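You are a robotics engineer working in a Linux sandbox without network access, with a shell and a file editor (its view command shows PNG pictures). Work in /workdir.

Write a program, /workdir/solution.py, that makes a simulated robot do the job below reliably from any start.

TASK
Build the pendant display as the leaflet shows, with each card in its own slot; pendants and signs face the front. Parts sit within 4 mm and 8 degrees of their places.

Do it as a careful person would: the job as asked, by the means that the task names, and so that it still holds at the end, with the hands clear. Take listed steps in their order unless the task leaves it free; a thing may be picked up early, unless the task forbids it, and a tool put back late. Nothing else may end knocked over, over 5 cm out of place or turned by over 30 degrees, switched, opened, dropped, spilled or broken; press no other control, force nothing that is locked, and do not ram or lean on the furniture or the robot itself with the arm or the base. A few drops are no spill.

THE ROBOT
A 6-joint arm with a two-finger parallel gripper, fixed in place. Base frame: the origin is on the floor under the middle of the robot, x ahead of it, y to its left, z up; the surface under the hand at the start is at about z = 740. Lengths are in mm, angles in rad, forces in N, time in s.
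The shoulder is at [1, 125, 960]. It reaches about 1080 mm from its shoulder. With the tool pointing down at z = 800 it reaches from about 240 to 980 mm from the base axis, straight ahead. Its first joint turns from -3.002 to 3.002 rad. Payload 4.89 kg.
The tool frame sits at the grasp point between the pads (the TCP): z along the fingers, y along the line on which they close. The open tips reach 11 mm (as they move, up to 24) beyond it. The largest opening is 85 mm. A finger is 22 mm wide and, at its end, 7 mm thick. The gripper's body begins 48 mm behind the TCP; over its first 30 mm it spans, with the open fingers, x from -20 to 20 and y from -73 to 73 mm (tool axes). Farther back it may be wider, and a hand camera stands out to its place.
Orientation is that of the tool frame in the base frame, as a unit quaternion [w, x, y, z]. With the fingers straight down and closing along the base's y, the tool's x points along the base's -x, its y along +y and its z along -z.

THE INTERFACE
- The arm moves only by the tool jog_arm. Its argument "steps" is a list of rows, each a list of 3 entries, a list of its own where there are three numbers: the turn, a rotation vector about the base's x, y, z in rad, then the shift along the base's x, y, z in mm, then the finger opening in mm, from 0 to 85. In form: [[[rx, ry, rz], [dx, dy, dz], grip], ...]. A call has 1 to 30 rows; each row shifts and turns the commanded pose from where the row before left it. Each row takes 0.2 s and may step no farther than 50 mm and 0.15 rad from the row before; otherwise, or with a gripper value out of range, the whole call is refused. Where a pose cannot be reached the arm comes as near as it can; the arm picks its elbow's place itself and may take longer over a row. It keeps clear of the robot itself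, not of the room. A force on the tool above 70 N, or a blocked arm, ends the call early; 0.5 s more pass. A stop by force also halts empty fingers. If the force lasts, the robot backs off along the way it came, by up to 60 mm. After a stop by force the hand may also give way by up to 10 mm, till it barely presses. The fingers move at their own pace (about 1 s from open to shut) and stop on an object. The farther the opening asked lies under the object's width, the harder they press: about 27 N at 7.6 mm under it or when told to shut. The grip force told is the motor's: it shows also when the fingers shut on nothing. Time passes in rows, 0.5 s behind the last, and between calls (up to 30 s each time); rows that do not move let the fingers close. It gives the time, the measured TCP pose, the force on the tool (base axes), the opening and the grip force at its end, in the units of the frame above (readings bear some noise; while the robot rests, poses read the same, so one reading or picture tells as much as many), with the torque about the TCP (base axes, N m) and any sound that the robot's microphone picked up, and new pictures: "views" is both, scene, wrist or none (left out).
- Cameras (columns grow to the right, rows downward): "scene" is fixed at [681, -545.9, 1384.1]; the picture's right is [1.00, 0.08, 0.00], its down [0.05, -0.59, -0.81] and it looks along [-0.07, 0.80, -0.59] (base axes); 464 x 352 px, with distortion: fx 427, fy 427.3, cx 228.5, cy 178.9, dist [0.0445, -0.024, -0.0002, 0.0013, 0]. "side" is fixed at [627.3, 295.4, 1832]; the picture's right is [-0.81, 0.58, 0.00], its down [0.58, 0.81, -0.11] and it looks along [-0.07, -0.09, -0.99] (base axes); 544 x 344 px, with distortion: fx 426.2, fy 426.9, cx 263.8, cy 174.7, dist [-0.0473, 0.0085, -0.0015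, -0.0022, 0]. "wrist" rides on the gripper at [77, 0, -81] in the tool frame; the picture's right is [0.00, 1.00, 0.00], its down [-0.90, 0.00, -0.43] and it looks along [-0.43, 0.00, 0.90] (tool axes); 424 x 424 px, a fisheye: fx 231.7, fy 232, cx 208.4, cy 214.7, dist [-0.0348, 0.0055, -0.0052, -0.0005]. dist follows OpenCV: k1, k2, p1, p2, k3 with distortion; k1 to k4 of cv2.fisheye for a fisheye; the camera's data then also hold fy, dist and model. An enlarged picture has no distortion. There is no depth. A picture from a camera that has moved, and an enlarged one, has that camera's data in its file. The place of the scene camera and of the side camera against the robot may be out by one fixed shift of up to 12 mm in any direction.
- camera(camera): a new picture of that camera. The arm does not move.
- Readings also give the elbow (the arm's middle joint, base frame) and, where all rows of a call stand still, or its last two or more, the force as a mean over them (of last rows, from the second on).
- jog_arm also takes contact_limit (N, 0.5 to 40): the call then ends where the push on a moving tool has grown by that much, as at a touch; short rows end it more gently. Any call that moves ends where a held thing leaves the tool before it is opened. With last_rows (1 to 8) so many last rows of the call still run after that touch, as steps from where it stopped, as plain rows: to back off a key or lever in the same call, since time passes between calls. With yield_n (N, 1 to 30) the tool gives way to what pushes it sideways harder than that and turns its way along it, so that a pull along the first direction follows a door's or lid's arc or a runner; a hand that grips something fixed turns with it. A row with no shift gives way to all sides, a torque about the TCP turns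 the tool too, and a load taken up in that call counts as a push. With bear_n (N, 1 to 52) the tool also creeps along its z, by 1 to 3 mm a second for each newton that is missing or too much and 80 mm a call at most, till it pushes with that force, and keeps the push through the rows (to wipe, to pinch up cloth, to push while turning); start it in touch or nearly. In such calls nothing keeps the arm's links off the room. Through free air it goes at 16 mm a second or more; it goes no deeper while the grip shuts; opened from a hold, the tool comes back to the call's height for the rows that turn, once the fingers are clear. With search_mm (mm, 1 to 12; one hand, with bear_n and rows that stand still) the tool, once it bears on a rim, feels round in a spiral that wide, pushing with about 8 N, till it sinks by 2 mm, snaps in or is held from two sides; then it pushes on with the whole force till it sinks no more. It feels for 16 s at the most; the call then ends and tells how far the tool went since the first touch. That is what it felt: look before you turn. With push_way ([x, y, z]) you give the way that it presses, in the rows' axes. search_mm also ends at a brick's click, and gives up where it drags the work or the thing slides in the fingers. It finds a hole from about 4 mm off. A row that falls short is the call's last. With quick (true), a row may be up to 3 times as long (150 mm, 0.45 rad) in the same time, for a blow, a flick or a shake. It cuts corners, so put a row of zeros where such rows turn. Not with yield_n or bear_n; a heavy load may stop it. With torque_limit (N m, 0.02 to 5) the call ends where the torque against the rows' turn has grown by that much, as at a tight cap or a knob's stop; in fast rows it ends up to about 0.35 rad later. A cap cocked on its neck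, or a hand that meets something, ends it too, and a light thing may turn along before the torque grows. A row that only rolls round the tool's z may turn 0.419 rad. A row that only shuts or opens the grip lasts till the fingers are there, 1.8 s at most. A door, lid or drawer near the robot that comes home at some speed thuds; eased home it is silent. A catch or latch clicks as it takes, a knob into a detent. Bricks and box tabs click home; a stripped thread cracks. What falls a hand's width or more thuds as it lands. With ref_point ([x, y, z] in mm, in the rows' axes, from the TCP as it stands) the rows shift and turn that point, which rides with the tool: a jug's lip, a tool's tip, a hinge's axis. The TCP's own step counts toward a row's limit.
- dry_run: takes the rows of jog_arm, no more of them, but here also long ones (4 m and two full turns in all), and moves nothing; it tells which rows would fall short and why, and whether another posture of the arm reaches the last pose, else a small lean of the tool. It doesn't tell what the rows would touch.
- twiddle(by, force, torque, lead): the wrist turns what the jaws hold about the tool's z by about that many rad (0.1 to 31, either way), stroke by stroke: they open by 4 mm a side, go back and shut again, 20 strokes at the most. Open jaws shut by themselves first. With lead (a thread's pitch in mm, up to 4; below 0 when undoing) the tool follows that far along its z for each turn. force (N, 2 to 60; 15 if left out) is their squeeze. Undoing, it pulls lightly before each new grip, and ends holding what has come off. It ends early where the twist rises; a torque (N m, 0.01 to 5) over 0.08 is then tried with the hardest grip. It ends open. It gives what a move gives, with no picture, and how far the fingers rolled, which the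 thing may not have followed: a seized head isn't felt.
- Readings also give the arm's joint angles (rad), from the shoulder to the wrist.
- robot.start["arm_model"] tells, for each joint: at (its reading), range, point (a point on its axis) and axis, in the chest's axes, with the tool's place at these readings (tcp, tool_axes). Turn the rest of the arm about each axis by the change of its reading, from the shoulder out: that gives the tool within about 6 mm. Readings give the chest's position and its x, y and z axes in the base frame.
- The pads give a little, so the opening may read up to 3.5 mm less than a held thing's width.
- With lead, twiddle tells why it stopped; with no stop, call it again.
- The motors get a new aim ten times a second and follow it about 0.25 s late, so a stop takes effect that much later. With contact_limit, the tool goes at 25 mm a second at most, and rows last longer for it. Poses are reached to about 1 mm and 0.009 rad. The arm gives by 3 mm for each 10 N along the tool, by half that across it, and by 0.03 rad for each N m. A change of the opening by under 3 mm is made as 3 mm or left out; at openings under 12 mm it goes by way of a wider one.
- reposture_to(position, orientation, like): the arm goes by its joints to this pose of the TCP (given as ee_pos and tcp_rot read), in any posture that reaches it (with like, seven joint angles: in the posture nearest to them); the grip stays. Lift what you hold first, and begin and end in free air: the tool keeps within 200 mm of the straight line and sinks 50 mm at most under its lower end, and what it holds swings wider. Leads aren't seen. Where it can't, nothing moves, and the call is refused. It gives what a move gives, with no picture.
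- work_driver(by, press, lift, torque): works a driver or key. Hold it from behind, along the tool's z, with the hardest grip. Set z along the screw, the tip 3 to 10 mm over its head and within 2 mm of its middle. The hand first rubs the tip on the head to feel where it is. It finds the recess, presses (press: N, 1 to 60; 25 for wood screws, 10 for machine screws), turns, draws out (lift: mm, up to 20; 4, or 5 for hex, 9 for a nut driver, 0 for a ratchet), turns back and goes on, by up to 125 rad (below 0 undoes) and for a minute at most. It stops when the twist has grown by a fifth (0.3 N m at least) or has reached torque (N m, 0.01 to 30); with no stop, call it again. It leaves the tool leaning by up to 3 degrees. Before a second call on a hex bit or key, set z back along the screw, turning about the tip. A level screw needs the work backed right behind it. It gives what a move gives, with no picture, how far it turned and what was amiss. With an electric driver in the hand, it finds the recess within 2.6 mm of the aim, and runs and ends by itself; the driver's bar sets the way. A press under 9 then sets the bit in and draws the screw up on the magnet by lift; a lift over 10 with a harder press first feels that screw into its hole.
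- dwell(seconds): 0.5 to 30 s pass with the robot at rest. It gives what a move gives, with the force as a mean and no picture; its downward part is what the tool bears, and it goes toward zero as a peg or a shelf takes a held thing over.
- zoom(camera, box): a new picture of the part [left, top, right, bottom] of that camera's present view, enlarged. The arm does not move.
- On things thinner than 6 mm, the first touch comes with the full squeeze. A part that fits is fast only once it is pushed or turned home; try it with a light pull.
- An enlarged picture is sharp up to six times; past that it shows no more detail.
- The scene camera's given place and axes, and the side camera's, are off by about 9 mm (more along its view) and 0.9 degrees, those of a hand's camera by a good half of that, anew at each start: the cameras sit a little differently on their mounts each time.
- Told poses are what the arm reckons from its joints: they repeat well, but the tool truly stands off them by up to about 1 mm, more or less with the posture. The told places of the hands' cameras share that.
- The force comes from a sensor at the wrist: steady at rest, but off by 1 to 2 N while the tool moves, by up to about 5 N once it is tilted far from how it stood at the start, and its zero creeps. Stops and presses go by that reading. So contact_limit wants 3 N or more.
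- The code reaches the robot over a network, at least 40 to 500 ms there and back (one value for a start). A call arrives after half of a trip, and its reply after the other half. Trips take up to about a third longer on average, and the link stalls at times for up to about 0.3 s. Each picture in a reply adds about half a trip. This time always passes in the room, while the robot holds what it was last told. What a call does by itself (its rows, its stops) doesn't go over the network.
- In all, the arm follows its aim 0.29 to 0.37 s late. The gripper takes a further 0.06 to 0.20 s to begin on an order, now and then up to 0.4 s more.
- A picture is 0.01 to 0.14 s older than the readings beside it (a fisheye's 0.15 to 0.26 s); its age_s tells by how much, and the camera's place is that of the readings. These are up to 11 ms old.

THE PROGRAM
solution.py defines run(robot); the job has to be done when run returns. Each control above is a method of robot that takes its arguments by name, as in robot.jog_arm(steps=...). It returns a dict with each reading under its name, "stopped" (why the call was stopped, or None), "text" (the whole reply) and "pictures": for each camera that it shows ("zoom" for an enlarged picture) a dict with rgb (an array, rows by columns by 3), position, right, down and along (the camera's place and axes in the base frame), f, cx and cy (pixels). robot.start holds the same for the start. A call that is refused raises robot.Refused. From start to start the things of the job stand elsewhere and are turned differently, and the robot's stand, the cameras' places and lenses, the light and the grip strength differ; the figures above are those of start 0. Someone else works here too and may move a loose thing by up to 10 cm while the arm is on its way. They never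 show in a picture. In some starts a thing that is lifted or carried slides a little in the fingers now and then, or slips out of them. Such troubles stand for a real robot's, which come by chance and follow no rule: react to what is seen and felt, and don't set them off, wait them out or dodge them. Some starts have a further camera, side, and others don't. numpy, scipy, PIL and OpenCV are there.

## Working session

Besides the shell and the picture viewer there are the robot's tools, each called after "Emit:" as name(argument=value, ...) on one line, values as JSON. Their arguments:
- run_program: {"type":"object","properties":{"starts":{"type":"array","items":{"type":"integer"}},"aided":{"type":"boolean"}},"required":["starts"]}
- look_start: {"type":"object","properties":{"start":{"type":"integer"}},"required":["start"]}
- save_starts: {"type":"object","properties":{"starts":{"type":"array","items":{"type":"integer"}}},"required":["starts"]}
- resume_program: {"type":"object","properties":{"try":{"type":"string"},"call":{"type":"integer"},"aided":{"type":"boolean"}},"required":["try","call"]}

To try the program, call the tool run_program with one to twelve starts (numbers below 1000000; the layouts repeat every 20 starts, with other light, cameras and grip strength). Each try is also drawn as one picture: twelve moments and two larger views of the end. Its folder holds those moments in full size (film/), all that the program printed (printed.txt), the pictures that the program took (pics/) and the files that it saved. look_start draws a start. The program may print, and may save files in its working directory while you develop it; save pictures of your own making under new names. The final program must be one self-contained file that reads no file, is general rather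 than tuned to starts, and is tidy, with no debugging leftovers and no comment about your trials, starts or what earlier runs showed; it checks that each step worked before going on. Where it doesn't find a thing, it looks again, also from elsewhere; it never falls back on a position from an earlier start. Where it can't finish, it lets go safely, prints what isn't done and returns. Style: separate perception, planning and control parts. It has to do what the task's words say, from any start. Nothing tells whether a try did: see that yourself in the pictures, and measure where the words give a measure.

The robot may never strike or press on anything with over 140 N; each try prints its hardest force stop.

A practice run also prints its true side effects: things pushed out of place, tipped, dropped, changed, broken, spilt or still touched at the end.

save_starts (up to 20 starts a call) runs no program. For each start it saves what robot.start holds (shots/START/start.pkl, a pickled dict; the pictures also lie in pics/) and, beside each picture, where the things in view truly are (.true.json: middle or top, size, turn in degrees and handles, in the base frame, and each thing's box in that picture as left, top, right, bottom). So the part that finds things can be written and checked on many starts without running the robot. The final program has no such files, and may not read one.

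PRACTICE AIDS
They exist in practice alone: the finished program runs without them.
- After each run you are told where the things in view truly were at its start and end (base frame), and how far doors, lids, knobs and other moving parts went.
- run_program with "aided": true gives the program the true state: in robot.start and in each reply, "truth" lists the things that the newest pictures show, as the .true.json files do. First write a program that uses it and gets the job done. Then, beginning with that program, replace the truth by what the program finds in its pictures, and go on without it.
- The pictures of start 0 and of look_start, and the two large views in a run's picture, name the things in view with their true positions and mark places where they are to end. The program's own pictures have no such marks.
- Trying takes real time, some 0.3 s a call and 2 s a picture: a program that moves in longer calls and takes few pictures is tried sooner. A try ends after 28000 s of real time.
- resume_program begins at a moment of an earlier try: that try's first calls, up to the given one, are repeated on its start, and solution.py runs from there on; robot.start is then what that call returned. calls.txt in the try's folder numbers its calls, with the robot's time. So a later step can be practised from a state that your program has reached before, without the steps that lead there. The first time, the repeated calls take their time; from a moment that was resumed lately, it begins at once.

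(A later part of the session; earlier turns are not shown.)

```bash
cd /workdir; cat src/55_survey.py
```

```text
# ======================================================================
# Perception: where to look, at the start and whenever something is amiss
# ======================================================================

class Surveyor:
    """Keeps the world up to date, moving the camera as needed."""

    def __init__(self, pilot, world, scene_picture):
        self.pilot, self.world = pilot, world
        origin, sight = np.array(scene_picture["position"]), np.array(scene_picture["along"])
        self.centre = origin + sight * (TABLE_HEIGHT - origin[2]) / sight[2]

    def pictures(self, target, looks, floor, points=None, low=0):
        """One picture, enlarged if points are given, for each (direction, slant, distance) within reach."""
        return [self.pilot.photo() if points is None else self.pilot.close_up(points)
                for look in looks if self.pilot.look_at(target, *look, floor, low)]

    # ---- finding everything

    def survey(self):
        """Finds all things. Where one is missing, it looks again from other places."""
        for turn in (0.0, 0.45, -0.45):
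            self.world.forget()
            try:
                return self.survey_from(turn)
            except Trouble as trouble:
                print(f"Looking again: {trouble}.")
        raise Trouble("not all parts could be found")

    def survey_from(self, turn):
        pilot, world = self.pilot, self.world
        outward = bearing(self.centre)
        sideways = np.array([-np.sin(outward), np.cos(outward), 0])
        wide = [view for offset in (300, 0, -300)
                for view in self.pictures(self.centre + offset * sideways, [(outward + turn, 25, 470)], 280)]
        if not wide:
            raise Trouble("the table is out of reach")
        self.find_boards(wide, world.boards)
        base = world.base
        looks = [(bearing(base.middle) + turn + side * DEG, slant, 370) for side, slant in ((-95, 12), (95, 20), (0, 42))]
        close = self.pictures(base.middle, looks, 190, base.corners)
        wide.append(pilot.photo())
        if len(close) < 2:
            raise Trouble("the base is out of reach")
        pilot.mount = calibrate(close, base)
        note("mount", twist(pilot.mount), [round(support([v], base, ()), 2) for v in close])  # dev
        if support(close, base, ()) < 0.5:
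            raise Trouble("the base is not to be seen")
        world.table = base.pose[2, 3]
        for view in wide:
            view.mount = pilot.mount
        top = self.find_boards(wide, [world.tray, world.rack])
        world.leaflet.pose = top.find(LEAFLET_CLUES, world.table, FULL_TURN)[0][1] @ LEAFLET_LEAN
        wide += self.pictures(world.tray.middle, [(bearing(world.tray.middle) + turn, 10, 360)], 190)
        self.read_tray(wide)
        rails = find_rails(wide + close, TopView(wide, self.centre, 600), world.bodies(), world.table, 3)
        if len(rails) < 3:
            raise Trouble("a rail is missing")
        world.parts += rails
        self.read_rack(wide)
        self.calibrate_closely(close)
        for rail in rails:
            note("rail pattern", pattern(wide, rail, world.bodies()))  # dev
            if (rail.pose[2, 2] < 0.99 or pattern(wide, rail, world.bodies()) < 0.05) and not self.examine(rail):
                raise Trouble("a rail is missing")

    def find_boards(self, views, boards):
        top = TopView(views, self.centre, 600)
        for board in boards:
            board.pose = top.find(BOARD_CLUES[board.name], self.world.table, HALF_TURN)[0][1]
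        return top

    def read_board(self, views, board, contents, reach, play):
        """Finds which way round a board stands, by the parts (name, shape, pose on it) that it should hold.

        The board may be off by reach, and each part on it by play.
        """
        def parts_at(frame):
            return [Body(name, shape, frame @ place) for name, shape, place in contents]

        scene, fits = self.world.bodies([board]), []
        for frame in (board.pose, board.pose @ spin(z=np.pi)):
            group = joined([board.at(frame)] + parts_at(frame), frame)
            search(views, group, scene, resting(group, reach, 0, 0, 0.06), 3.5)
            guess = board.at(group.pose)
            locate(views, guess, scene + parts_at(guess.pose), 5)
            parts = parts_at(guess.pose)
            fits.append((np.mean([locate(views, part, [guess] + parts, play) for part in parts]), guess.pose, parts))
        fit, board.pose, parts = max(fits, key=lambda fit: fit[0])
        note(board.name, [round(fit[0], 2) for fit in fits])  # dev
        if fit < 0.45:
            raise Trouble(f"the {board.name} does not hold its parts")
        self.world.parts += parts
        return parts

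    def read_tray(self, views):
        sides = [("side", SIDE, shift(*slot, BOARD - SOCKET)) for slot in TRAY_SLOTS]
        header = "header", HEADER, level((0, LONG_SLOT_Y, BOARD - SOCKET), np.pi)
        self.read_board(views, self.world.tray, sides + [header], 30, 4)

    def read_rack(self, views):
        rack = self.world.rack
        contents = [("card", CARD, shift(*slot, BOARD - SOCKET)) for slot in RACK_SLOTS]
        contents.append(("nameplate", NAMEPLATE, shift(0, -110.5, 17)))
        *cards, _ = parts = self.read_board(views, rack, contents, 7, 0)
        fronts = []
        for side in (0, 0.25, -0.25):
            fronts += self.pictures(apply(rack.pose, (0, 16, 35)), [(heading(rack.pose) + np.pi / 2 + side, 38, 330)],
                                    60, apply(rack.pose, spots((-105, 105), (-120, 110), 50)))
            self.fit_board(fronts, rack, 5)
            for part in parts:
                locate(fronts, part, self.world.bodies())
            if fronts and name_cards(fronts, cards, views[1].table_colour) == 0:
                return
        if not fronts:
            raise Trouble("the cards can't be seen from their front")

    def calibrate_closely(self, views):
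        """Looks at one spot of the base from as near as the work is done, from all sides."""
        pilot, world, base = self.pilot, self.world, self.world.base
        others = boxes_of(world.bodies([base]))
        x = max((-1, 1), key=lambda x: clearance(base.pose @ box((60 * x, 145 * x), 85, (20, 150))[None], others, 200))
        spot = apply(base.pose, (95 * x, -45, BOARD))
        for turn in np.arange(4) * np.pi / 2:
            if pilot.visit([tool_pose(spot + z * UP, heading(base.pose) + turn) for z in (75, 100, 130)], 25):
                views.append(pilot.close_up(spot + CORNERS * (60, 60, 0)))
        pilot.mount = adjust_mount(views, pilot.mount, base, world.bodies())
        note("mount", twist(pilot.mount), [round(support([v], base, world.bodies()), 2) for v in views])  # dev
        for body in world.bodies([base]):
            body.pose = shift(z=base.pose[2, 3] - world.table) @ body.pose
        world.table = base.pose[2, 3]

    # ---- measuring from where the hand is

    def fit_board(self, views, board, reach, least=0.5):
        """Fits a board within reach of its place and takes what is on it along. Gives its support, if over least."""
        world = self.world
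        riders = world.riders(board, [self.pilot.held])
        members = [board] + [part for part in riders if reach > 20 or part in world.built and part.shape not in PLATES]
        group, scene = joined(members, board.pose), world.bodies(members + riders * (reach > 20))
        for spread, turn, cell in ((reach, 0.6, 5.0),) * (reach > 20) + ((min(reach, 6), 0.04, 1.0),) * (reach > 0):
            search(views, group, scene, resting(group, spread, 0, 0, turn), cell)
        refine(views, {group: resting(group, 2.0, 0.4, 1e-5, 0.02)}, scene)
        fit, move = support(views, group, scene), group.pose @ inverse(board.pose)
        note(board.name, round(fit, 2), twist(inverse(board.pose) @ group.pose))  # dev
        if fit <= least:
            return 0.0
        for body in [board] + riders:
            body.pose = move @ body.pose
        return fit

    def fit_loose(self, part, reach):
        """Fits a part that is about to be gripped, and tells whether it is there.

        The hand sees a standing plate edge-on, so its place along its length is taken from the board that holds it.
        """
        world = self.world
        board, slot = world.holder(part), world.slot_of(part)
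        if not board:
            return locate(self.pilot.look(part.corners), part, world.bodies(), reach * (part.shape is not CARD)) > 0.45
        views = self.pilot.look(np.r_[part.corners, part.middle + CORNERS * (45, 45, 30)])
        found = self.fit_board(views, board, reach)
        if slot:
            part.pose = slot.pose
            return found > 0
        search(views, part, world.bodies(), np.array([0, reach / 2, 0, 0, 0, 0]), 1.0)
        refine(views, {part: np.minimum(freedom_of(part), (0.2, 2, 0.3, 1, 1, 1))}, world.bodies())
        return support(views, part, world.bodies()) > 0.45

    def fit_held(self, views, grasp, regular):
        """Finds how the held part sits in the fingers: as they took it by that grasp, unless it has clearly slid."""
        def fit(drop, spans, freedom):
            group = joined([part], pads)
            group.pose = pads @ shift(z=drop)
            search(views, group, scene, np.array(spans), 1.2)
            refine(views, {group: freedom}, scene)
            note("held", round(support(views, group, scene), 2), twist(inverse(pads) @ group.pose))  # dev
            return support(views, group, scene), group.pose

        pilot, part = self.pilot, self.pilot.held
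        part.pose = pilot.tool @ inverse(grasp)
        pads, scene = pilot.tool @ shift(z=fingertip(pilot.opening) - 4), self.world.bodies([part])
        tight, loose = (1, 0.4, 1, 0.004, 0.008, 0.004), (1.5, 0.4, 1.5, 0.004, 0.03, 0.004)
        found, frame = fit(0, np.zeros(6), SLACK[part.shape]) if regular else fit(0, (3, 0, 3, 0, 0, 0), tight)
        if found < 0.8 and not (regular and part.shape in (CARD, NAMEPLATE)):
            better, slid = fit(6, (4, 0, 13, 0, 0.1 if regular else 0.2, 0), loose)
            frame = slid if better > found + (0.02 if part.shape is RAIL else 0.2) else frame
        part.pose = frame @ inverse(pads) @ part.pose
        pilot.grasp = inverse(part.pose) @ pilot.tool

    # ---- checking, and looking again

    def inspect(self, seats):
        """Looks at filled seats from the display's front, and empties those whose part is not right."""
        world = self.world
        points = np.concatenate([seat.part.at(seat.pose).corners for seat in seats])
        middle = (points.min(0) + points.max(0)) / 2
        aside = -0.8 * np.sign(seats[0].frame[0, 3]) if seats[0].kind == "side" else 0.3
        look = heading(world.base.pose) + np.pi / 2 + aside, 42, 200 + 0.4 * np.linalg.norm(np.ptp(points, axis=0))
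        views = self.pictures(middle, [look], 60, np.r_[points, middle + CORNERS * (55, 55, 10)], low=14)
        self.fit_board(views, world.base, 3)
        for seat, part in [(seat, seat.part) for seat in seats]:
            part.pose = part.likely = seat.pose
            fit = fit_seated(views, part, world.bodies())
            note("SEATED", seat.name, round(fit, 2), twist(inverse(seat.pose) @ part.pose))  # dev
            if fit < 0.45 or part.shape is not SIDE and pattern(views, part, world.bodies()) < 0 or not seat.takes(part):
                seat.part, part.pose = None, seat.pose if fit < 0.45 else part.pose
                self.seek(part, [seat.pose])

    def seek(self, part, hints=()):
        """Makes sure of where a part is: where it is thought to be, or else wherever it can be found."""
        if not self.examine(part):
            self.find_again(part, hints)

    def examine(self, part):
        """Looks closely at a part from both sides and finds which way round it is. Tells whether it is there."""
        across = part.pose[:3, 1 if abs(part.pose[2, 1]) < 0.7 else 2]
        looks = [(bearing(across) + turn + 0.35, 38, 230 + 0.5 * part.shape.half.max()) for turn in (0, np.pi)]
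        views = self.pictures(part.middle, looks, 100, np.r_[part.corners, part.middle + CORNERS * 45], low=14)
        if len(views) < 2:
            views += self.pictures(part.middle, [(bearing(part.middle), 10, 300)], 100, part.corners, low=14)
        if self.world.holder(part):
            self.fit_board(views, self.world.holder(part), 3)
        scene = self.world.bodies([part])
        fit, guess = fit_fallen(views, part, scene)
        note("examine", part.name, [round(fit, 2)], twist(inverse(part.pose) @ guess.pose))  # dev
        found = fit > (0.62 if part.shape is RAIL else 0.55) and orient(views, guess, scene, part.likely)
        if found:
            self.world.put(part, guess.pose)
        return found

    def refit(self, views):
        """Brings the boards and the loose rails up to date, in case they have been moved."""
        world = self.world
        for board in world.boards:
            if sum(view.shows(view.project(board.middle)) for view in views) > 1:
                fit = self.fit_board(views, board, 6)
                if fit < 0.65:
                    self.fit_board(views, board, 110, max(fit, 0.5))
        for rail in world.loose:
            near = [view for view in views if np.linalg.norm(view.camera[:3, 3] - rail.middle) < 430]
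            if rail.shape is RAIL and rail is not self.pilot.held and len(near) > 1:
                guess = rail.at(rail.pose)
                if locate(near, guess, world.bodies([rail]), 14) > max(0.62, support(near, rail, world.bodies()) + 0.1):
                    rail.pose = guess.pose

    def look_round(self, target, turns, span=0.0):
        """Whole pictures of a place from several sides, and, if a span is given, enlarged ones of that much round it."""
        target, whole, enlarged = np.r_[target[:2], self.world.table + 15], [], []
        for turn, slant in turns:
            if self.pilot.look_at(target, bearing(target) + turn * DEG, slant, 330, 190, 14):
                whole.append(self.pilot.photo())
                if span:
                    enlarged.append(self.pilot.close_up(target + 20 * UP + CORNERS * (span, span, 20)))
                    enlarged[-1].borrow_table_colour(whole[-1])
        self.refit(whole)
        return whole, enlarged

    def find_again(self, part, hints=()):
        """Finds a part that is not where it should be, looking from ever more sides. hints are likely poses."""
        last, views, wrong = part.at(part.likely if part.pose is None else part.pose), [], []
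        for spread, turns in ((60, ((-100, 30), (0, 0), (0, 35), (100, 30))), (90, ((-50, 40), (50, 40), (180, 20))),
                              (140, ((-140, 35), (140, 35), (20, 10)))):
            part.pose = None
            whole, enlarged = self.look_round(last.middle, turns, 1.3 * spread * (part.shape.half.max() < 100))
            views = views[-2:] + whole
            for pictures, reach in ((enlarged, 0.7 * spread), (views, spread), (views, 0)):
                if len(pictures) < 2:
                    continue
                part.pose = None
                if reach:
                    guesses = Hunt(pictures, last, self.world.bodies(), self.world.table, reach).run(hints)
                guess = next((g for g in guesses if all(g.distance_to(frame) > 10 for frame in wrong)), guesses[0])
                part.pose, part.likely = guess.pose, last.pose
                if self.examine(part):
                    return
                wrong += map(guess.turned, FLIPS)
        part.pose = None
```

```bash
cd /workdir; cat src/40_planning.py src/45_grasps.py
```

```text
# ======================================================================
# Planning: what the arm can reach, and how it gets there untouched
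# ======================================================================

class Chain:
    """The arm's kinematics, from the model that the robot gives of itself."""

    def __init__(self, start):
        model = start["arm_model"]
        chest = pose(start["chest position"], turn_of(np.array(start["chest axes"]).T))
        self.live = [i for i, axis in enumerate(model["axis"]) if np.any(axis)]
        self.zero, self.range = np.array(model["at"])[self.live], np.array(model["range"])[self.live]
        self.points = apply(chest, np.array(model["point"])[self.live])
        self.axes = unit(np.array(model["axis"])[self.live] @ chest[:3, :3].T)
        self.tool = chest @ pose(model["tcp"], turn_of(np.array(model["tool_axes"]).T))

    def forward(self, joints):
        """The tool's pose, and each joint's point and axis."""
        frame, points, axes = np.eye(4), [], []
        for point, axis, angle in zip(self.points, self.axes, joints - self.zero):
            points.append(apply(frame, point))
            axes.append(frame[:3, :3] @ axis)
            link = pose(turn=axis * angle)
            link[:3, 3] = point - link[:3, :3] @ point
            frame = frame @ link
        return frame @ self.tool, np.array(points), np.array(axes)

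    def solve(self, target, joints):
        """The joint angles for a pose that lie next to the given ones, limits aside; None if there are none."""
        for _ in range(30):
            tool, points, axes = self.forward(joints)
            error = step_between(tool, target) * [1, 1, 1, 300, 300, 300]
            if np.abs(error).max() < 1:
                return joints
            slopes = np.hstack([np.cross(axes, tool[:3, 3] - points), axes * 300]).T
            change = np.linalg.solve(slopes.T @ slopes + 25 * np.eye(len(joints)), slopes.T @ error)
            joints = joints + change / max(1, np.abs(change).max() / 0.4)
        return None

    def allows(self, joints, spare):
        """Whether these angles keep off the joints' ends, a stretched elbow and a flat wrist."""
        return (joints is not None and (joints > self.range[:, 0] + spare).all()
                and (joints < self.range[:, 1] - spare).all() and joints[2] > 0.3 and np.sin(joints[4]) > 0.3)

    def posture(self, target, spare=0.1):
        """The angles with which the arm reaches a pose in its usual posture, or None."""
        seed = self.zero.copy()
        seed[0] += wrap(np.arctan2(target[1, 3], target[0, 3]) - np.arctan2(self.tool[1, 3], self.tool[0, 3]))
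        seed[-1] += turn_of(inverse(self.forward(seed)[0]) @ target)[2]
        joints = self.solve(target, seed)
        if joints is not None:
            joints[-1] = wrap(joints[-1])
        return joints if self.allows(joints, spare) else None

    def wrist_boxes(self, joints):
        return np.array([shift(*point) @ box(58, 58, 62) for point in self.forward(joints)[1][3:5]])


def tool_pose(position, direction, pitch=0.0):
    """The tool pointing down with its camera looking that way; pitch raises the camera's gaze."""
    return level(position, direction) @ spin(y=-pitch) @ POINTING_DOWN


def gaze(target, direction, slant, distance, low=0.0):
    """The tool's pose from which the camera sees a point, slanted from the vertical and low in its picture."""
    tool = tool_pose((0, 0, 0), direction, slant + low - 25.4 * DEG)
    sight = (level((0, 0, 0), direction) @ spin(y=-slant))[:3, 2]
    return shift(*(target + sight * distance - (tool @ CAMERA_IN_TOOL)[:3, 3])) @ tool


def facing(tool):
    """The direction that the camera looks in, seen from above."""
    return np.arctan2(-tool[0, 1], tool[1, 1])


def line(start, end, stride=40.0):
    """Evenly spaced poses on the straight way between two poses, without the first."""
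    step = step_between(start, end)
    count = int(np.ceil(max(np.linalg.norm(step[:3]) / stride, np.linalg.norm(step[3:]) / 0.12, 0.1)))
    return [stepped(start, step * (i + 1) / count) for i in range(count)]


def swing(start, end, turn):
    """Poses from start to end on which the tool turns about the vertical by turn; it starts and ends slowly."""
    rest = step_between(spin(z=turn) @ start, end)[3:]
    way = end[:3, 3] - start[:3, 3]
    count = int(np.ceil(1.5 * max(np.linalg.norm(way) / 45, (abs(turn) + np.linalg.norm(rest)) / 0.14, 0.1)))
    poses = []
    for part in (np.arange(count) + 1) / count:
        part = part * part * (3 - 2 * part)
        frame = spin(z=turn * (part - 1)) @ spin(*rest * part) @ spin(z=turn) @ start
        frame[:3, 3] = start[:3, 3] + way * part
        poses.append(frame)
    return poses


def sweep_clearance(poses, moving, obstacles):
    """The least gap between boxes that ride with the tool through these poses and the obstacles."""
    return clearance((np.array(poses)[:, None] @ moving).reshape(-1, 4, 4), obstacles)


def ascent(chain, joints, frame, moving, obstacles):
    """Poses that lead up from this one. Near the end of the arm's reach, they lead towards the shoulder as well."""
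    poses, inward = [frame], unit((chain.points[0] - frame[:3, 3]) * (1, 1, 0))
    while len(poses) < 60 and poses[-1][2, 3] < TABLE_HEIGHT + 520:
        raised, drawn = shift(z=15) @ poses[-1], shift(*15 * inward) @ poses[-1]
        angles = chain.solve(raised, joints)
        bend = 0 if angles is None else angles[2]
        if bend < 0.5 + 0.02 * len(poses) and clearance(drawn @ moving, obstacles) > 18:
            poses.append(drawn)
        elif bend > 0.3:
            poses.append(raised)
            joints = angles
        else:
            break
    return poses


def first_fault(chain, joints, poses, obstacles):
    """What keeps the arm from going through these poses: its "reach", a "joint", an "obstacle", or None."""
    for frame in poses:
        joints = chain.solve(frame, joints)
        if not chain.allows(joints, 0.02):
            return "reach" if joints is None or joints[2] <= 0.3 else "joint"
        if clearance(chain.wrist_boxes(joints), obstacles) < 5:
            return "obstacle"
    return None


def detours(chain, frame, ceiling):
    """Poses like this one above the ceiling, where the arm is far from stretched and free to turn the tool."""
    shoulder = chain.points[0] * (1, 1, 0)
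    outward = unit(frame[:3, 3] * (1, 1, 0) - shoulder)
    return [pose(shoulder + radius * outward + (ceiling + height) * UP, turn_of(frame))
            for radius in (550, 450, 650) for height in (100, 50, 200)]


def plan_route(chain, joints, start, end, moving, obstacles, floor):
    """Up and across, as low as leaves room above the obstacles and the floor, to a pose over the end; or None."""
    there = chain.posture(end, 0.02)
    if there is None:
        return None
    ascents = ascent(chain, joints, start, moving, obstacles), ascent(chain, there, end, moving, obstacles)
    levels = [[frame[2, 3] for frame in poses] for poses in ascents]
    obstacles = np.concatenate([obstacles, [box(3000, 3000, (0, floor))]])
    near, wanted = wrap(facing(end) - facing(start)), 18
    if np.linalg.norm(step_between(start, end) * [1, 1, 0, 150, 150, 150]) < 25:
        wanted = np.clip(sweep_clearance([start, end], moving, obstacles) - 3, 2, 18)
    for turn in (near, near - np.copysign(2 * np.pi, near)):
        for height in np.arange(min(start[2, 3], end[2, 3]), min(map(max, levels)) + 1, 15):
            up, down = (poses[:np.searchsorted(z, height - 1) + 1] for poses, z in zip(ascents, levels))
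            across = swing(up[-1], down[-1], turn)
            dense = [frame for a, b in zip(up[-1:] + across, across) for frame in line(a, b, 15)]
            if sweep_clearance(dense, moving, obstacles) < wanted:
                continue
            over = sum(np.allclose(frame[:2, 3], end[:2, 3]) for frame in down) - 1
            route = up[:0:-2][::-1] + across + down[over:-1:2][::-1]
            fault = first_fault(chain, joints, route + line(route[-1], end), obstacles[:-1])
            if not fault:
                return route
            if fault == "joint":
                break
    return None


# ======================================================================
# Planning: how to grip a part, and by which moves it gets to its seat
# ======================================================================

SPARE = 12.0        # how much wider than a part the fingers open
HOVER = 45.0        # how far from a part the fingertips stop for a look

Move = collections.namedtuple("Move", "cost part start grip place")
Drag = collections.namedtuple("Drag", "cost part tool way")


class Grip:
    """One way to hold a part, as the tool's pose in the part's frame.

    The fingers come through the origin of face, along its z, close along its y and reach bite deep.
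    """

    def __init__(self, shape, cost, face, width, bite, way, pitch):
        depth = bite - 11 * abs(np.sin(pitch))
        self.tool = face @ tool_pose((0, 0, -depth), way, pitch) @ shift(z=-fingertip(width))
        self.width, self.cost, self.standoff = width, cost, bite + HOVER
        self.by_edges = bite < 4
        self.regular = face[2, 2] > 0.9 and abs(pitch) < 25 * DEG
        self.gap = clearance(self.tool @ hand_boxes(width + SPARE), shape.boxes)


def holds_of(shape):
    """Where the fingers can close on a part: cost, face, width and bite."""
    def face(quarter, x):
        frame = shift(*shape.middle) @ spin(x=quarter * np.pi / 2) @ shift(x, 0, shape.half[2 - quarter % 2])
        return frame, 2 * shape.half[1 + quarter % 2]

    def upright_strip(x, z, width):
        return [(shift(x, 0, z) @ spin(z=turn) @ spin(y=np.pi / 2) @ shift(z=shape.half[1]), width)
                for turn in (np.pi / 2, -np.pi / 2)]

    if shape is SIDE:
        return ([(0, *face(0, 20), 86), (4, *face(0, 54), 40), (4, *face(2, 20), 25)]
                + [(0, *strip, 11) for place in ((54, 105, 16), (54, 90, 16), (36, 62, 52)) for strip in upright_strip(*place)])
    if shape is RAIL:
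        return [(abs(x) / 40 + (13 - bite) / 2, *face(quarter, x), bite) for quarter in range(4)
                for x in (0, -30, 30, -60, 60, -90, 90, -122, 122) for bite in (13, 9, 5)]
    edge = 2 * shape.half[1] - 0.8
    if shape is CARD:
        flanks = [(2 + (z < 50), shift(22 * x, 0, z) @ spin(y=x * np.pi / 2), 2, 12) for x in (-1, 1) for z in (51, 11)]
        return ([(0, *face(0, 0), 12), (3, *face(2, 0), 12)] + flanks
                + [(abs(z - 34) / 20, *strip, edge) for z in (48, 34, 14) for strip in upright_strip(0, z, 44)]
                + [(2, frame @ spin(z=np.pi / 2), 62, edge) for frame, _ in upright_strip(0, 31, 44)])
    places, bites = ((0, -25, 25, -60, 60, -100, 100), (16,)) if shape is HEADER else ((0, -15, 15, -30, 30), (8, 12))
    return [(abs(x) / 20 + (quarter % 2 == 0) * (bite - bites[0]) / 4, *face(quarter, x), bite)
            for quarter in range(4) for x in places for bite in ((edge,) if quarter % 2 else bites)]


@functools.cache
def grips_of(shape):
    pitches = (0, 10, 20, 30) if shape is RAIL else (0, 10, 20, 30, 45, 60)
    grips = [Grip(shape, cost + (2 if shape is SIDE and way else 0), face, width, bite, way, pitch * DEG)
             for cost, face, width, bite in holds_of(shape) for way in (0, np.pi)
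             for pitch in sorted({sign * pitch for pitch in pitches for sign in (1, -1)})]
    return [grip for grip in grips if grip.gap > 0.5]


def plumb(part):
    """The pose that a part takes when the fingers close on it: a plate that leans in a slot is set straight."""
    if part.shape not in PLATES or part.pose[2, 2] < np.cos(10 * DEG) or abs(part.pose[2, 0]) > 0.02:
        return part.pose
    return level(apply(part.pose, (0, 0, SOCKET / 2)), heading(part.pose)) @ shift(z=-SOCKET / 2)


def tipped(places, shape, axis, angle, cost=0.0):
    """The ways to let a part go on one of its edges along that axis, raised by angle, so that it tips into a place."""
    ways = []
    for place, side in itertools.product(places, (-1, 1)):
        along, corners = side * place.frame[:3, axis], apply(place.frame, shape.corners)
        hinge = shift(*corners[np.argmax(corners @ (np.cross(UP, along) - UP))])
        short = inverse(place.frame) @ hinge @ spin(*-angle * along) @ inverse(hinge) @ place.frame
        ways.append(Place(place.board, place.frame, short=short, cost=place.cost + cost))
    return ways


def staging_places(world, part, shunned):
    """Where, off the shunned boxes, a part can be set down on its way to its seat: from upright to lying flat."""
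    shape, tray = part.shape, world.tray
    others = np.array([*boxes_of(world.bodies([part, *world.boards])), *shunned])
    sideways = 50 if shape is RAIL else 80
    lanes = [(tray, x, y) for x in (0, -sideways, sideways) for y in (-80, -25, 0, 26, 52, 78, 104)]
    lanes += [(world.base, x, 0) for x in (0, -50, 50) if shape is SIDE]
    long_slot = [(tray, x, LONG_SLOT_Y) for x in (0, -45, 45, -85, 85)]

    def places(sites, turns, depth=0.0):
        found = []
        for (board, x, y), turn, eighth in itertools.product(sites, turns, range(0, 8, 4 if depth else 1)):
            frame = level((x, y, BOARD - depth), eighth * np.pi / 4) @ stood(shape, turn)
            gap = clearance(board.pose @ frame @ shape.boxes, others)
            beyond = np.abs(apply(frame, shape.corners)[:, :2]).max(0) - board.shape.half[:2] + 4
            if gap > 6 and beyond[1] < 0 and beyond[0] < 45 * (shape is RAIL):
                inset = (board.shape.half[:2] - np.abs((x, y))).min()
                cost = 60 / gap + 2 * (beyond[0] > 0) + (0 if depth else (70 / inset) ** 2)
                found.append(Place(board, frame, depth, cost=cost))
        return found

    upright, on_faces = [np.eye(4)], [spin(x=np.pi / 2), spin(x=-np.pi / 2)]
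    lying = places(lanes, on_faces)
    if shape is SIDE:
        return [places(lanes, upright), lying]
    if shape is RAIL:
        standing = places(lanes, upright)
        return [standing + tipped(standing, shape, 0, 38 * DEG), lying + tipped(lying, shape, 0, 26 * DEG),
                places(lanes, [spin(x=np.pi)])]
    lying += [way for axis in (0, 2)[:1 + (shape is CARD)] for way in tipped(lying, shape, axis, 50 * DEG, 10)]
    if shape is CARD:
        return [places([(world.rack, *slot) for slot in RACK_SLOTS], upright, SOCKET), lying]
    on_ends = [spin(y=np.pi / 2), spin(y=-np.pi / 2)]
    return [places(long_slot, upright, SOCKET), places(long_slot, on_ends, SOCKET), lying]


class MovePlanner:
    """Plans the moves of one part. Its layers of places begin with the seat; each next one is a move farther off.

    Without a seat, any place will do. grudges holds extra costs for grips and places that have failed.
    """

    def __init__(self, chain, world, part, seat, grudges, shunned):
        self.chain, self.world, self.part, self.seat = chain, world, part, seat
        self.grudges, self.shunned = grudges, shunned
        self.grips, self.obstacles = grips_of(part.shape), world.obstacles([part])
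        self.ceiling = world.ceiling([part]) + 20
        self.rooms, self.onward = {}, {}

    def staging(self):
        return staging_places(self.world, self.part, self.shunned)

    def layer(self, number):
        if number == 0:
            return [self.seat] if self.seat else []
        return self.staging[number - 1] if number <= len(self.staging) else []

    def room(self, frame, grip):
        """The hand's least gap while it comes and goes at a part in that pose; below zero if it can't."""
        key = frame.tobytes(), grip
        if key not in self.rooms:
            tool = shift(z=2.5 * grip.by_edges) @ frame @ grip.tool
            back = tool @ shift(z=-grip.standoff)
            rise = max(self.ceiling - self.part.at(frame).corners[:, 2].min(), HOVER)
            opened, shut = hand_boxes(grip.width + SPARE), hand_boxes(grip.width)
            gap = min(sweep_clearance([tool] + line(tool, back, 15) + line(back, shift(z=rise) @ back, 25), opened,
                                      self.obstacles),
                      sweep_clearance([tool] + line(tool, shift(z=rise) @ tool, 12), shut, self.obstacles))
            for reach in (tool, tool @ shift(z=-HOVER), shift(z=min(rise, 100)) @ tool):
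                joints = self.chain.posture(reach) if gap > 0 else None
                gap = -1 if joints is None else min(gap, clearance(self.chain.wrist_boxes(joints), self.obstacles))
            self.rooms[key] = gap
        return self.rooms[key]

    def strains(self, frame, steepest):
        """For each grip, the cost of how far the tool leans, and how low the camera is, at a part in that pose."""
        tools = frame @ np.array([grip.tool for grip in self.grips])
        leans = np.arccos(np.clip(-tools[:, 2, 2], -1, 1))
        lowness = np.maximum(self.world.table + 60 - (tools @ CAMERA_IN_TOOL)[:, 2, 3], 0)
        return np.where(leans < steepest, leans / (12 * DEG) + (leans / (20 * DEG)) ** 2 + lowness / 5, np.inf)

    def leads_on(self, place, number):
        if place not in self.onward:
            self.onward[place] = (number == 0 or not self.seat
                                  or any(self.move(place.pose, nearer, hasty=True) for nearer in range(number)))
        return self.onward[place]

    def move(self, start, number, hasty=False):
        """The cheapest move, or if hasty any, from a pose to a place of that layer from which the way goes on."""
        places = self.layer(number)
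        if not places:
            return None
        goals = [place.handover for place in places]
        costs = np.array([self.strains(goal, place.steepest) + place.cost + self.grudges[place.frame.tobytes()]
                          + 0.1 * np.linalg.norm(step_between(start, goal)[3:]) for place, goal in zip(places, goals)])
        costs += self.strains(start, Place.steepest) + [grip.cost + self.grudges[grip] for grip in self.grips]
        best = None
        for row, column in zip(*np.unravel_index(np.argsort(costs, None, kind="stable"), costs.shape)):
            cost, place, grip = costs[row, column], places[row], self.grips[column]
            if cost >= (best.cost if best else np.inf) or best and hasty:
                break
            gap = min(grip.gap + 2, self.room(start, grip))
            if gap >= 0.5 and self.onward.get(place, True):
                gap = min(gap, self.room(goals[row], grip))
                cost += 2 * max(3 - gap, 0)
                if gap >= 0.5 and (not best or cost < best.cost) and self.leads_on(place, number):
                    best = Move(cost, self.part, start, grip, place)
        return best


def plan_move(chain, world, parts, seat, grudges, shunned=()):
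    """The first move on the shortest way by which one of these parts gets to a seat, or None."""
    starts = []
    for part in parts:
        planner = MovePlanner(chain, world, part, seat, grudges, shunned)
        starts.append((planner, plumb(part)))
        if part.shape is RAIL:
            starts.append((planner, part.turned(spin(z=np.pi))))
    for number in range(4):
        moves = [move for move in (planner.move(start, number) for planner, start in starts) if move]
        if moves:
            return min(moves, key=lambda move: move.cost)
    return None


def plan_clearing(chain, world, part, grudges):
    """A move that takes away the nearest of the things that keep the hand from a part; or None."""
    carrying = [carrier.part for seat in world.seats if seat.part for carrier in seat.carriers]
    shaft = np.concatenate([shift(z=height) @ part.boxes for height in (0, 30, 60, 90)])
    gaps = {other: clearance(other.boxes, shaft) for other in world.bodies([part, *carrying]) if other in world.parts}
    moves = (plan_move(chain, world, [other], None, grudges, [shift(*part.middle) @ box(70, 70, 70)])
             for other in sorted(gaps, key=gaps.get) if gaps[other] < 40)
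    return next(filter(None, moves), None)


def plan_drag(chain, world, part, grudges):
    """How shut fingertips, pressed on a part that can't be gripped, best draw it into the open; or None."""
    obstacles, hand, half = world.obstacles([part]), hand_boxes(0), part.shape.half
    top = np.abs(part.pose[2, :3]).argmax()
    normal = part.pose[:3, top] * np.sign(part.pose[2, top])
    along = max({0, 1, 2} - {top}, key=lambda axis: half[axis])
    points = [part.middle + normal * half[top] + part.pose[:3, along] * half[along] * share for share in (0, -0.4, 0.4, -0.8, 0.8)]
    points = [point for point in points if rays_hit(point, point - 2 * normal[None], part.boxes)[0]]
    snug = min(clearance(shift(z=3) @ part.boxes, obstacles), 0) - 1
    drags = []
    for eighth, length in itertools.product(range(8), (30, 55, 80)):
        way = spin(z=bearing(part.pose[:3, along]) + eighth * np.pi / 4)[:3, 0] * length
        if sweep_clearance([shift(*way * share + 3 * UP) for share in (0.25, 0.5, 0.75, 1)], part.boxes, obstacles) < snug:
            continue
        space = sweep_clearance([shift(*way + height * UP) for height in (25, 50, 75)], part.boxes, obstacles[1:])
        for (rank, point), quarter, pitch in itertools.product(enumerate(points), range(4), np.arange(-30, 31, 15) * DEG):
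            tips = point + 11 * abs(np.sin(pitch)) * UP
            tool = tool_pose(tips, bearing(way) + quarter * np.pi / 2, pitch) @ shift(z=-fingertip(0))
            cost = length / 20 - space / 2 + rank + abs(pitch) / (10 * DEG) + grudges["drag", eighth]
            drags.append((Drag(cost, part, tool, way), eighth))
    for drag, eighth in sorted(drags, key=lambda pair: pair[0].cost):
        end = shift(*drag.way) @ drag.tool
        poses = line(shift(z=150) @ drag.tool, drag.tool, 15) + line(drag.tool, end, 10) + line(end, shift(z=150) @ end, 15)
        if sweep_clearance(poses, hand, obstacles) > 0.5 and all(chain.posture(p) is not None for p in (poses[0], end)):
            grudges.update({("drag", eighth): 5, "drags": 1})
            return drag
    return None
```

```bash
cd /workdir; cat dev/lv.py; python3 dev/lv.py runs/019_start30 "[69,70,78,81,82,83]" 3 1.2 p; sed -n 1,250p src/35_finding.py
```

```text
# usage: lv.py rundir "indices" cols scale [o]  (o: overlay the bodies as logged with the NEXT picture, p: as logged with this one)
exec(open('/workdir/dev/load.py').read())
def load(d):
    L=pickle.load(open(d+'/log.pkl','rb'))
    for e in L: e['rgb']=cv2.imdecode(e['rgb'],1)
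    return L
def bodies(e): return [Body(n,globals()[s],p) for n,s,p in e['bodies']]
def vw(e): return View(e,e['mount'],e['opening'])
if __name__=='__main__' and len(sys.argv)>4:
    L=load(sys.argv[1]); idx=[i for i in eval(sys.argv[2]) if i<len(L)]; k=float(sys.argv[4]); ims=[]
    for i in idx:
        if len(sys.argv)>5:
            j=i
            if sys.argv[5]=='o':
                while j<len(L)-1 and L[j]['call']-L[i]['call']==j-i: j+=1
            ims.append(overlay(vw(L[i]),bodies(L[j]),k=k))
        else: ims.append(cv2.resize(bright(L[i]['rgb']),None,fx=k,fy=k,interpolation=cv2.INTER_CUBIC if k>1 else cv2.INTER_AREA))
    show([np.ascontiguousarray(i[::-1,::-1]) for i in ims],'/workdir/tmp/a.png',int(sys.argv[3]),1,idx,br=False)

# ======================================================================
# Perception: finding things on the table, and telling the cards apart
# ======================================================================

# Colours against the table's: log of red over green, log of blue over green, log of brightness.
MATERIALS = {"table": (0.03, 0.0, 0.05), "dark": (0.77, -0.8, -0.35), "pale": (0.51, -0.32, 0.25),
             "cream": (0.41, -0.18, 0.62), "red": (1.25, -0.45, -0.8), "paper": (0.29, 0.15, 0.85),
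             "yellow": (0.5, -1.5, 0.4)}


def tints(colours, reference):
    red, green, blue = np.moveaxis(np.log((colours + 2) / reference), -1, 0)
    return np.stack([red - green, blue - green, green], -1)


def materials(colours, reference):
    """How likely each of the materials is for these colours."""
    misses = (tints(colours, reference)[..., None, :] - np.float32(list(MATERIALS.values()))) / (0.13, 0.35, 0.33)
    likely = np.exp(-0.5 * (misses ** 2).sum(-1))
    return likely / (likely.sum(-1, keepdims=True) + 0.003)


def border(x, y, z):
    """Points round a level rectangle."""
    return np.r_[spots(np.linspace(-0.9, 0.9, 7) * x, (-y, y), z), spots((-x, x), np.linspace(-0.9, 0.9, 7) * y, z)]


def outline(x, y, z, ends=7):
    """The clues that a level rectangle gives: edges along x, and edges along y."""
    return [("along", spots(np.linspace(-0.9, 0.9, 9) * x, (-y, y), z)),
            ("across", spots((-x, x), np.linspace(-0.8, 0.8, ends) * y, z))]


def board_clues(shape, material):
    x, y, z = shape.high
    return outline(x, y, z) + [(material, border(x - 8, y - 8, z)), ("table", border(x + 22, y + 22, z))]


def rail_clues(half, height):
    return outline(140, half, height, 2)[:1] + outline(120, half, height, 2)[1:] + [
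        ("cream", spots(np.linspace(-112, 112, 9), (4.5 - half, half - 4.5), height)),
        ("dark", spots((-135, -125), (4 - half, half - 4), height)),
        ("dark", spots((125, 135), (4 - half, half - 4), height))]


def sheet_spots(xs, heights):
    return apply(LEAFLET_LEAN, face_spots(xs, heights, 0))


BOARD_CLUES = {"base": board_clues(BASE, "dark"), "tray": board_clues(TRAY, "pale cream"),
               "rack": board_clues(RACK, "pale cream")}
LEAFLET_CLUES = [("along", sheet_spots(np.linspace(-200, 200, 15), 0)),
                 ("paper", sheet_spots(np.linspace(-200, 200, 9), 10)),
                 ("paper", sheet_spots((-203, 203), (10, 50, 100))),
                 ("table", spots(np.linspace(-200, 200, 9), -12, 0))]


class TopView:
    """Pictures laid flat on level planes, where things are looked for by their clues: edges and materials."""

    CELL, MARGIN = 3.0, 80

    def __init__(self, views, centre, reach):
        self.views, self.count = views, 2 * round(reach / self.CELL)
        ticks = (np.arange(self.count + 2 * self.MARGIN) - self.count // 2 - self.MARGIN) * self.CELL
        self.grid = np.stack(np.meshgrid(ticks, ticks), -1) + centre[:2]
        self.places = self.grid[self.MARGIN:-self.MARGIN, self.MARGIN:-self.MARGIN]
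        self.layers = {}

    def layer(self, height):
        """Edges and materials at that height, taken mostly from the pictures that look down most steeply."""
        height = round(height)
        if height not in self.layers:
            points = np.dstack([self.grid, np.full(self.grid.shape[:2], height)])
            total, weights = 0, 1e-3
            for view in self.views:
                pixels = view.project(points)
                colours = view.sample(pixels)
                weight = (view.shows(pixels) * unit(view.camera[:3, 3] - points)[..., 2] ** 8)[..., None]
                clues = np.dstack([edge_field(colours, view.floor), materials(colours, view.table_colour)])
                total, weights = total + weight * clues, weights + weight
            maps = cv2.GaussianBlur(np.float32(total / weights), (0, 0), 0.7)
            self.layers[height] = dict(zip(["straight", "slanting", *MATERIALS], cv2.split(maps)))
        return self.layers[height]

    def evidence(self, clue, height, direction):
        layer = self.layer(height)
        if clue in ("along", "across"):
            angle = 2 * direction + (np.pi if clue == "along" else 0)
            return cv2.addWeighted(layer["straight"], np.cos(angle), layer["slanting"], np.sin(angle), 0)
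        return sum(layer[name] for name in clue.split())

    def find(self, clues, floor, directions, wanted=1):
        """The likeliest poses, with their scores, for a thing that stands at the height floor."""
        best, turned = np.zeros((2, self.count, self.count), np.float32)
        for direction in directions:
            score = np.ones_like(best)
            for clue, points in clues:
                total = np.zeros_like(best)
                cells = np.rint(apply(spin(z=direction), points)[:, :2] / self.CELL).astype(int) + self.MARGIN
                for height in np.unique(points[:, 2]):
                    image = self.evidence(clue, floor + height, direction)
                    for column, row in cells[points[:, 2] == height]:
                        total += image[row:row + self.count, column:column + self.count]
                score *= np.maximum(total / len(points), 0) + 0.05
            turned[score > best] = direction
            best = np.maximum(best, score)
        found = []
        for _ in range(wanted):
            at = np.unravel_index(best.argmax(), best.shape)
            found.append((best[at] ** (1 / len(clues)), level((*self.places[at], floor), turned[at])))
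            best[np.linalg.norm(self.places - self.places[at], axis=2) < 20] = 0
        return found


HALF_TURN = np.arange(0, 180, 2) * DEG
FULL_TURN = np.arange(0, 360, 3) * DEG


def resting(body, shove, sink, lean, turn):
    """Six numbers in the body's own axes: this much along the table and up, this much tilt and turn."""
    upness = np.abs(body.pose[2, :3]) > 0.7
    return np.r_[np.where(upness, sink, shove), np.where(upness, turn, lean)]


# How far a part may have moved in a regular grip, in the tool's axes.
SLACK = {CARD: (0.05, 0.3, 0.05, 0.002, 0.001, 0.003), NAMEPLATE: (0.3, 0.3, 0.1, 0.002, 0.002, 0.003),
         SIDE: (0.5, 0.3, 0.3, 0.002, 0.003, 0.003), RAIL: (2, 0.4, 1, 0.004, 0.02, 0.004),
         HEADER: (2, 0.4, 1, 0.004, 0.02, 0.004)}


def freedom_of(body):
    """How far a thing at rest may be off, once it is roughly found; flat things may lean in their slots."""
    freedom = resting(body, 2.0, 0.3, 0.002, 0.02)
    if body.shape in PLATES and body.pose[2, 2] > 0.9:
        freedom[3] = 0.05
    return freedom


def locate(views, body, scene, reach=0.0):
    """Fits a thing at rest that is within reach of where it is thought to be, and gives its support."""
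    if reach:
        turn = min(0.12, 1.2 * reach / body.shape.high[0])
        search(views, body, scene, resting(body, reach, 0, 0, turn), max(1.0, reach / 7))
    refine(views, {body: freedom_of(body)}, scene)
    return support(views, body, scene)


def fit_seated(views, part, scene):
    """Fits a part that should be in its seat, but may sit high or, if it is a plate, lean. Gives its support."""
    def fit(height, spans, freedom):
        frame, foot = part.pose @ shift(z=height), shift(z=SOCKET / 2)
        group = joined([part.at(frame)], frame @ foot)
        search(views, group, others, np.array(spans), 0.8)
        refine(views, {group: freedom}, others)
        return support(views, group, others), group.pose @ inverse(foot)

    others = [body for body in scene if body is not part]
    if part.shape in PLATES:
        fits = [fit(height, (2, 0, spread, 0.12, 0, 0), (0.6, 0.3, 0.3, 0.06, 0.004, 0.004))
                for height, spread in ((0, 0), (11, 4))]
    else:
        fits = [fit(height, (0, 0, spread, 0, tilt, 0), (0.5, 0.3, 1.0, 0.005, 0.008, 0.004))
                for height, spread, tilt in ((0, 0, 0), (7, 5, 0.06))]
    note("rival", round(fits[1][0], 2))  # dev
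    found, part.pose = fits[int(fits[1][0] > fits[0][0] + 0.1)]
    return found


def pattern(views, part, scene):
    """How clearly a part's pendant or marks show where they should: below zero if they don't, zero if hidden."""
    normal, others = part.pose[:3, 2] if part.shape is RAIL else -part.pose[:3, 1], [b for b in scene if b is not part]
    views, total = [view for view in views if unit(view.camera[:3, 3] - part.middle) @ normal > 0.25], 0.0
    if part.shape is CARD:
        for shape in (PENDANTS[part.name.split()[1]], BAIL):
            face = Body(part.name, shape, part.pose)
            refine(views, {face: (0.3, 0.4, 0.3, 0.002, 0.002, 0.002)}, others, blurs=(0.8, 0.5))
            count = sum(len(Trace(view, face, others).points) for view in views)
            total += (support(views, face, others) - 0.4) * min(count / 20, 1)
        return total
    points = apply(part.pose, part.shape.marks)
    for view in views:
        pixels = view.project(points)
        seen = view.shows(pixels) & ~view.hidden(points + 2 * normal, others)
        if seen.mean() > 0.3:
            steps = np.diff(np.log(view.sample(pixels[None, seen])[0] + view.floor), axis=0)
            total += seen.mean() * (np.minimum(np.abs(steps).max(1), 0.5).mean() - 0.07)
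    return total


def orient(views, part, scene, likely):
    """Of the ways round that look alike in outline, takes the one that the pattern shows, else the likely one.

    Tells whether the pictures allow for that one.
    """
    def score(frame):
        guess = part.at(frame)
        refine(views, {guess: (0.5, 1.5, 1.5, 0.03, 0.005, 0.005)}, others, blurs=(1.5, 1.0, 0.5))
        agreement = 0.02 * frame[:3, 0] @ likely[:3, 0] + 0.01 * frame[:3, 2] @ likely[:3, 2]
        note("orient", round(pattern(views, guess, others), 3), round(agreement, 3), frame[2, :3].round(1))  # dev
        return pattern(views, guess, others) + agreement

    if part.shape is SIDE:
        return True
    others = [body for body in scene if body is not part]
    best, part.pose = max(((score(frame), frame) for frame in map(part.turned, FLIPS)), key=lambda pair: pair[0])
    return best > -0.2


def calibrate(views, base):
    """Finds how the camera sits on the hand, from pictures of the base from several sides. Gives that mount."""
    corners, seen = BASE.corners[1::2], []
    for view in views:
        fits = []
        for turn in (0, np.pi):
            guess = base.at(base.pose @ spin(z=turn))
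            search([view], guess, (), np.array([28, 28, 16, 0, 0, 0.05]), 4.0)
            search([view], guess, (), np.array([4, 4, 8, 0.025, 0.015, 0.015]), 2.0)
            refine([view], {guess: (5, 5, 5, 0.02, 0.02, 0.02)}, blurs=(2.5, 2, 1.5, 1, 0.7, 0.5))
            fits.append((support([view], guess, ()), guess.pose))
        seen.append(fits)
    side = np.argmax([sum(fits[i][0] for fits in seen) for i in (0, 1)])
    seen = [fits[side][1] for fits in seen]

    def misses(x):
        mount, points = pose(x[:3], x[3:6]), apply(level(x[6:9], x[9]), corners)
        errors = [v.lens(apply(inverse(v.told @ mount), points)) - v.project(apply(frame, corners))
                  for v, frame in zip(views, seen)]
        return np.r_[np.ravel(errors), x[:3] / 8, x[3:6] / 0.015]

    x = least_squares(misses, np.r_[np.zeros(6), seen[0][:3, 3], heading(seen[0])], loss="soft_l1").x
    base.pose = level(x[6:9], x[9])
    return adjust_mount(views, pose(x[:3], x[3:6]), base, ())


def adjust_mount(views, mount, base, scene):
    """Improves a roughly known mount on the edges of the base, and gives it."""
    for view in views:
        view.mount = mount
    moved = refine(views, {base: (2, 2, 2, 1e-4, 1e-4, 0.01)}, scene, (2.5, 2, 1.5, 1, 0.7, 0.5, 0.35, 0.3),
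                   mount_freedom=(3, 3, 3, 0.008, 0.008, 0.008))
    mount = mount @ pose(moved[1, :3], moved[1, 3:])
    for view in views:
        view.mount = mount
    return mount


def find_rails(views, top, scene, table, wanted):
    """The rails that stand or lie on the table or on one of the boards."""
```

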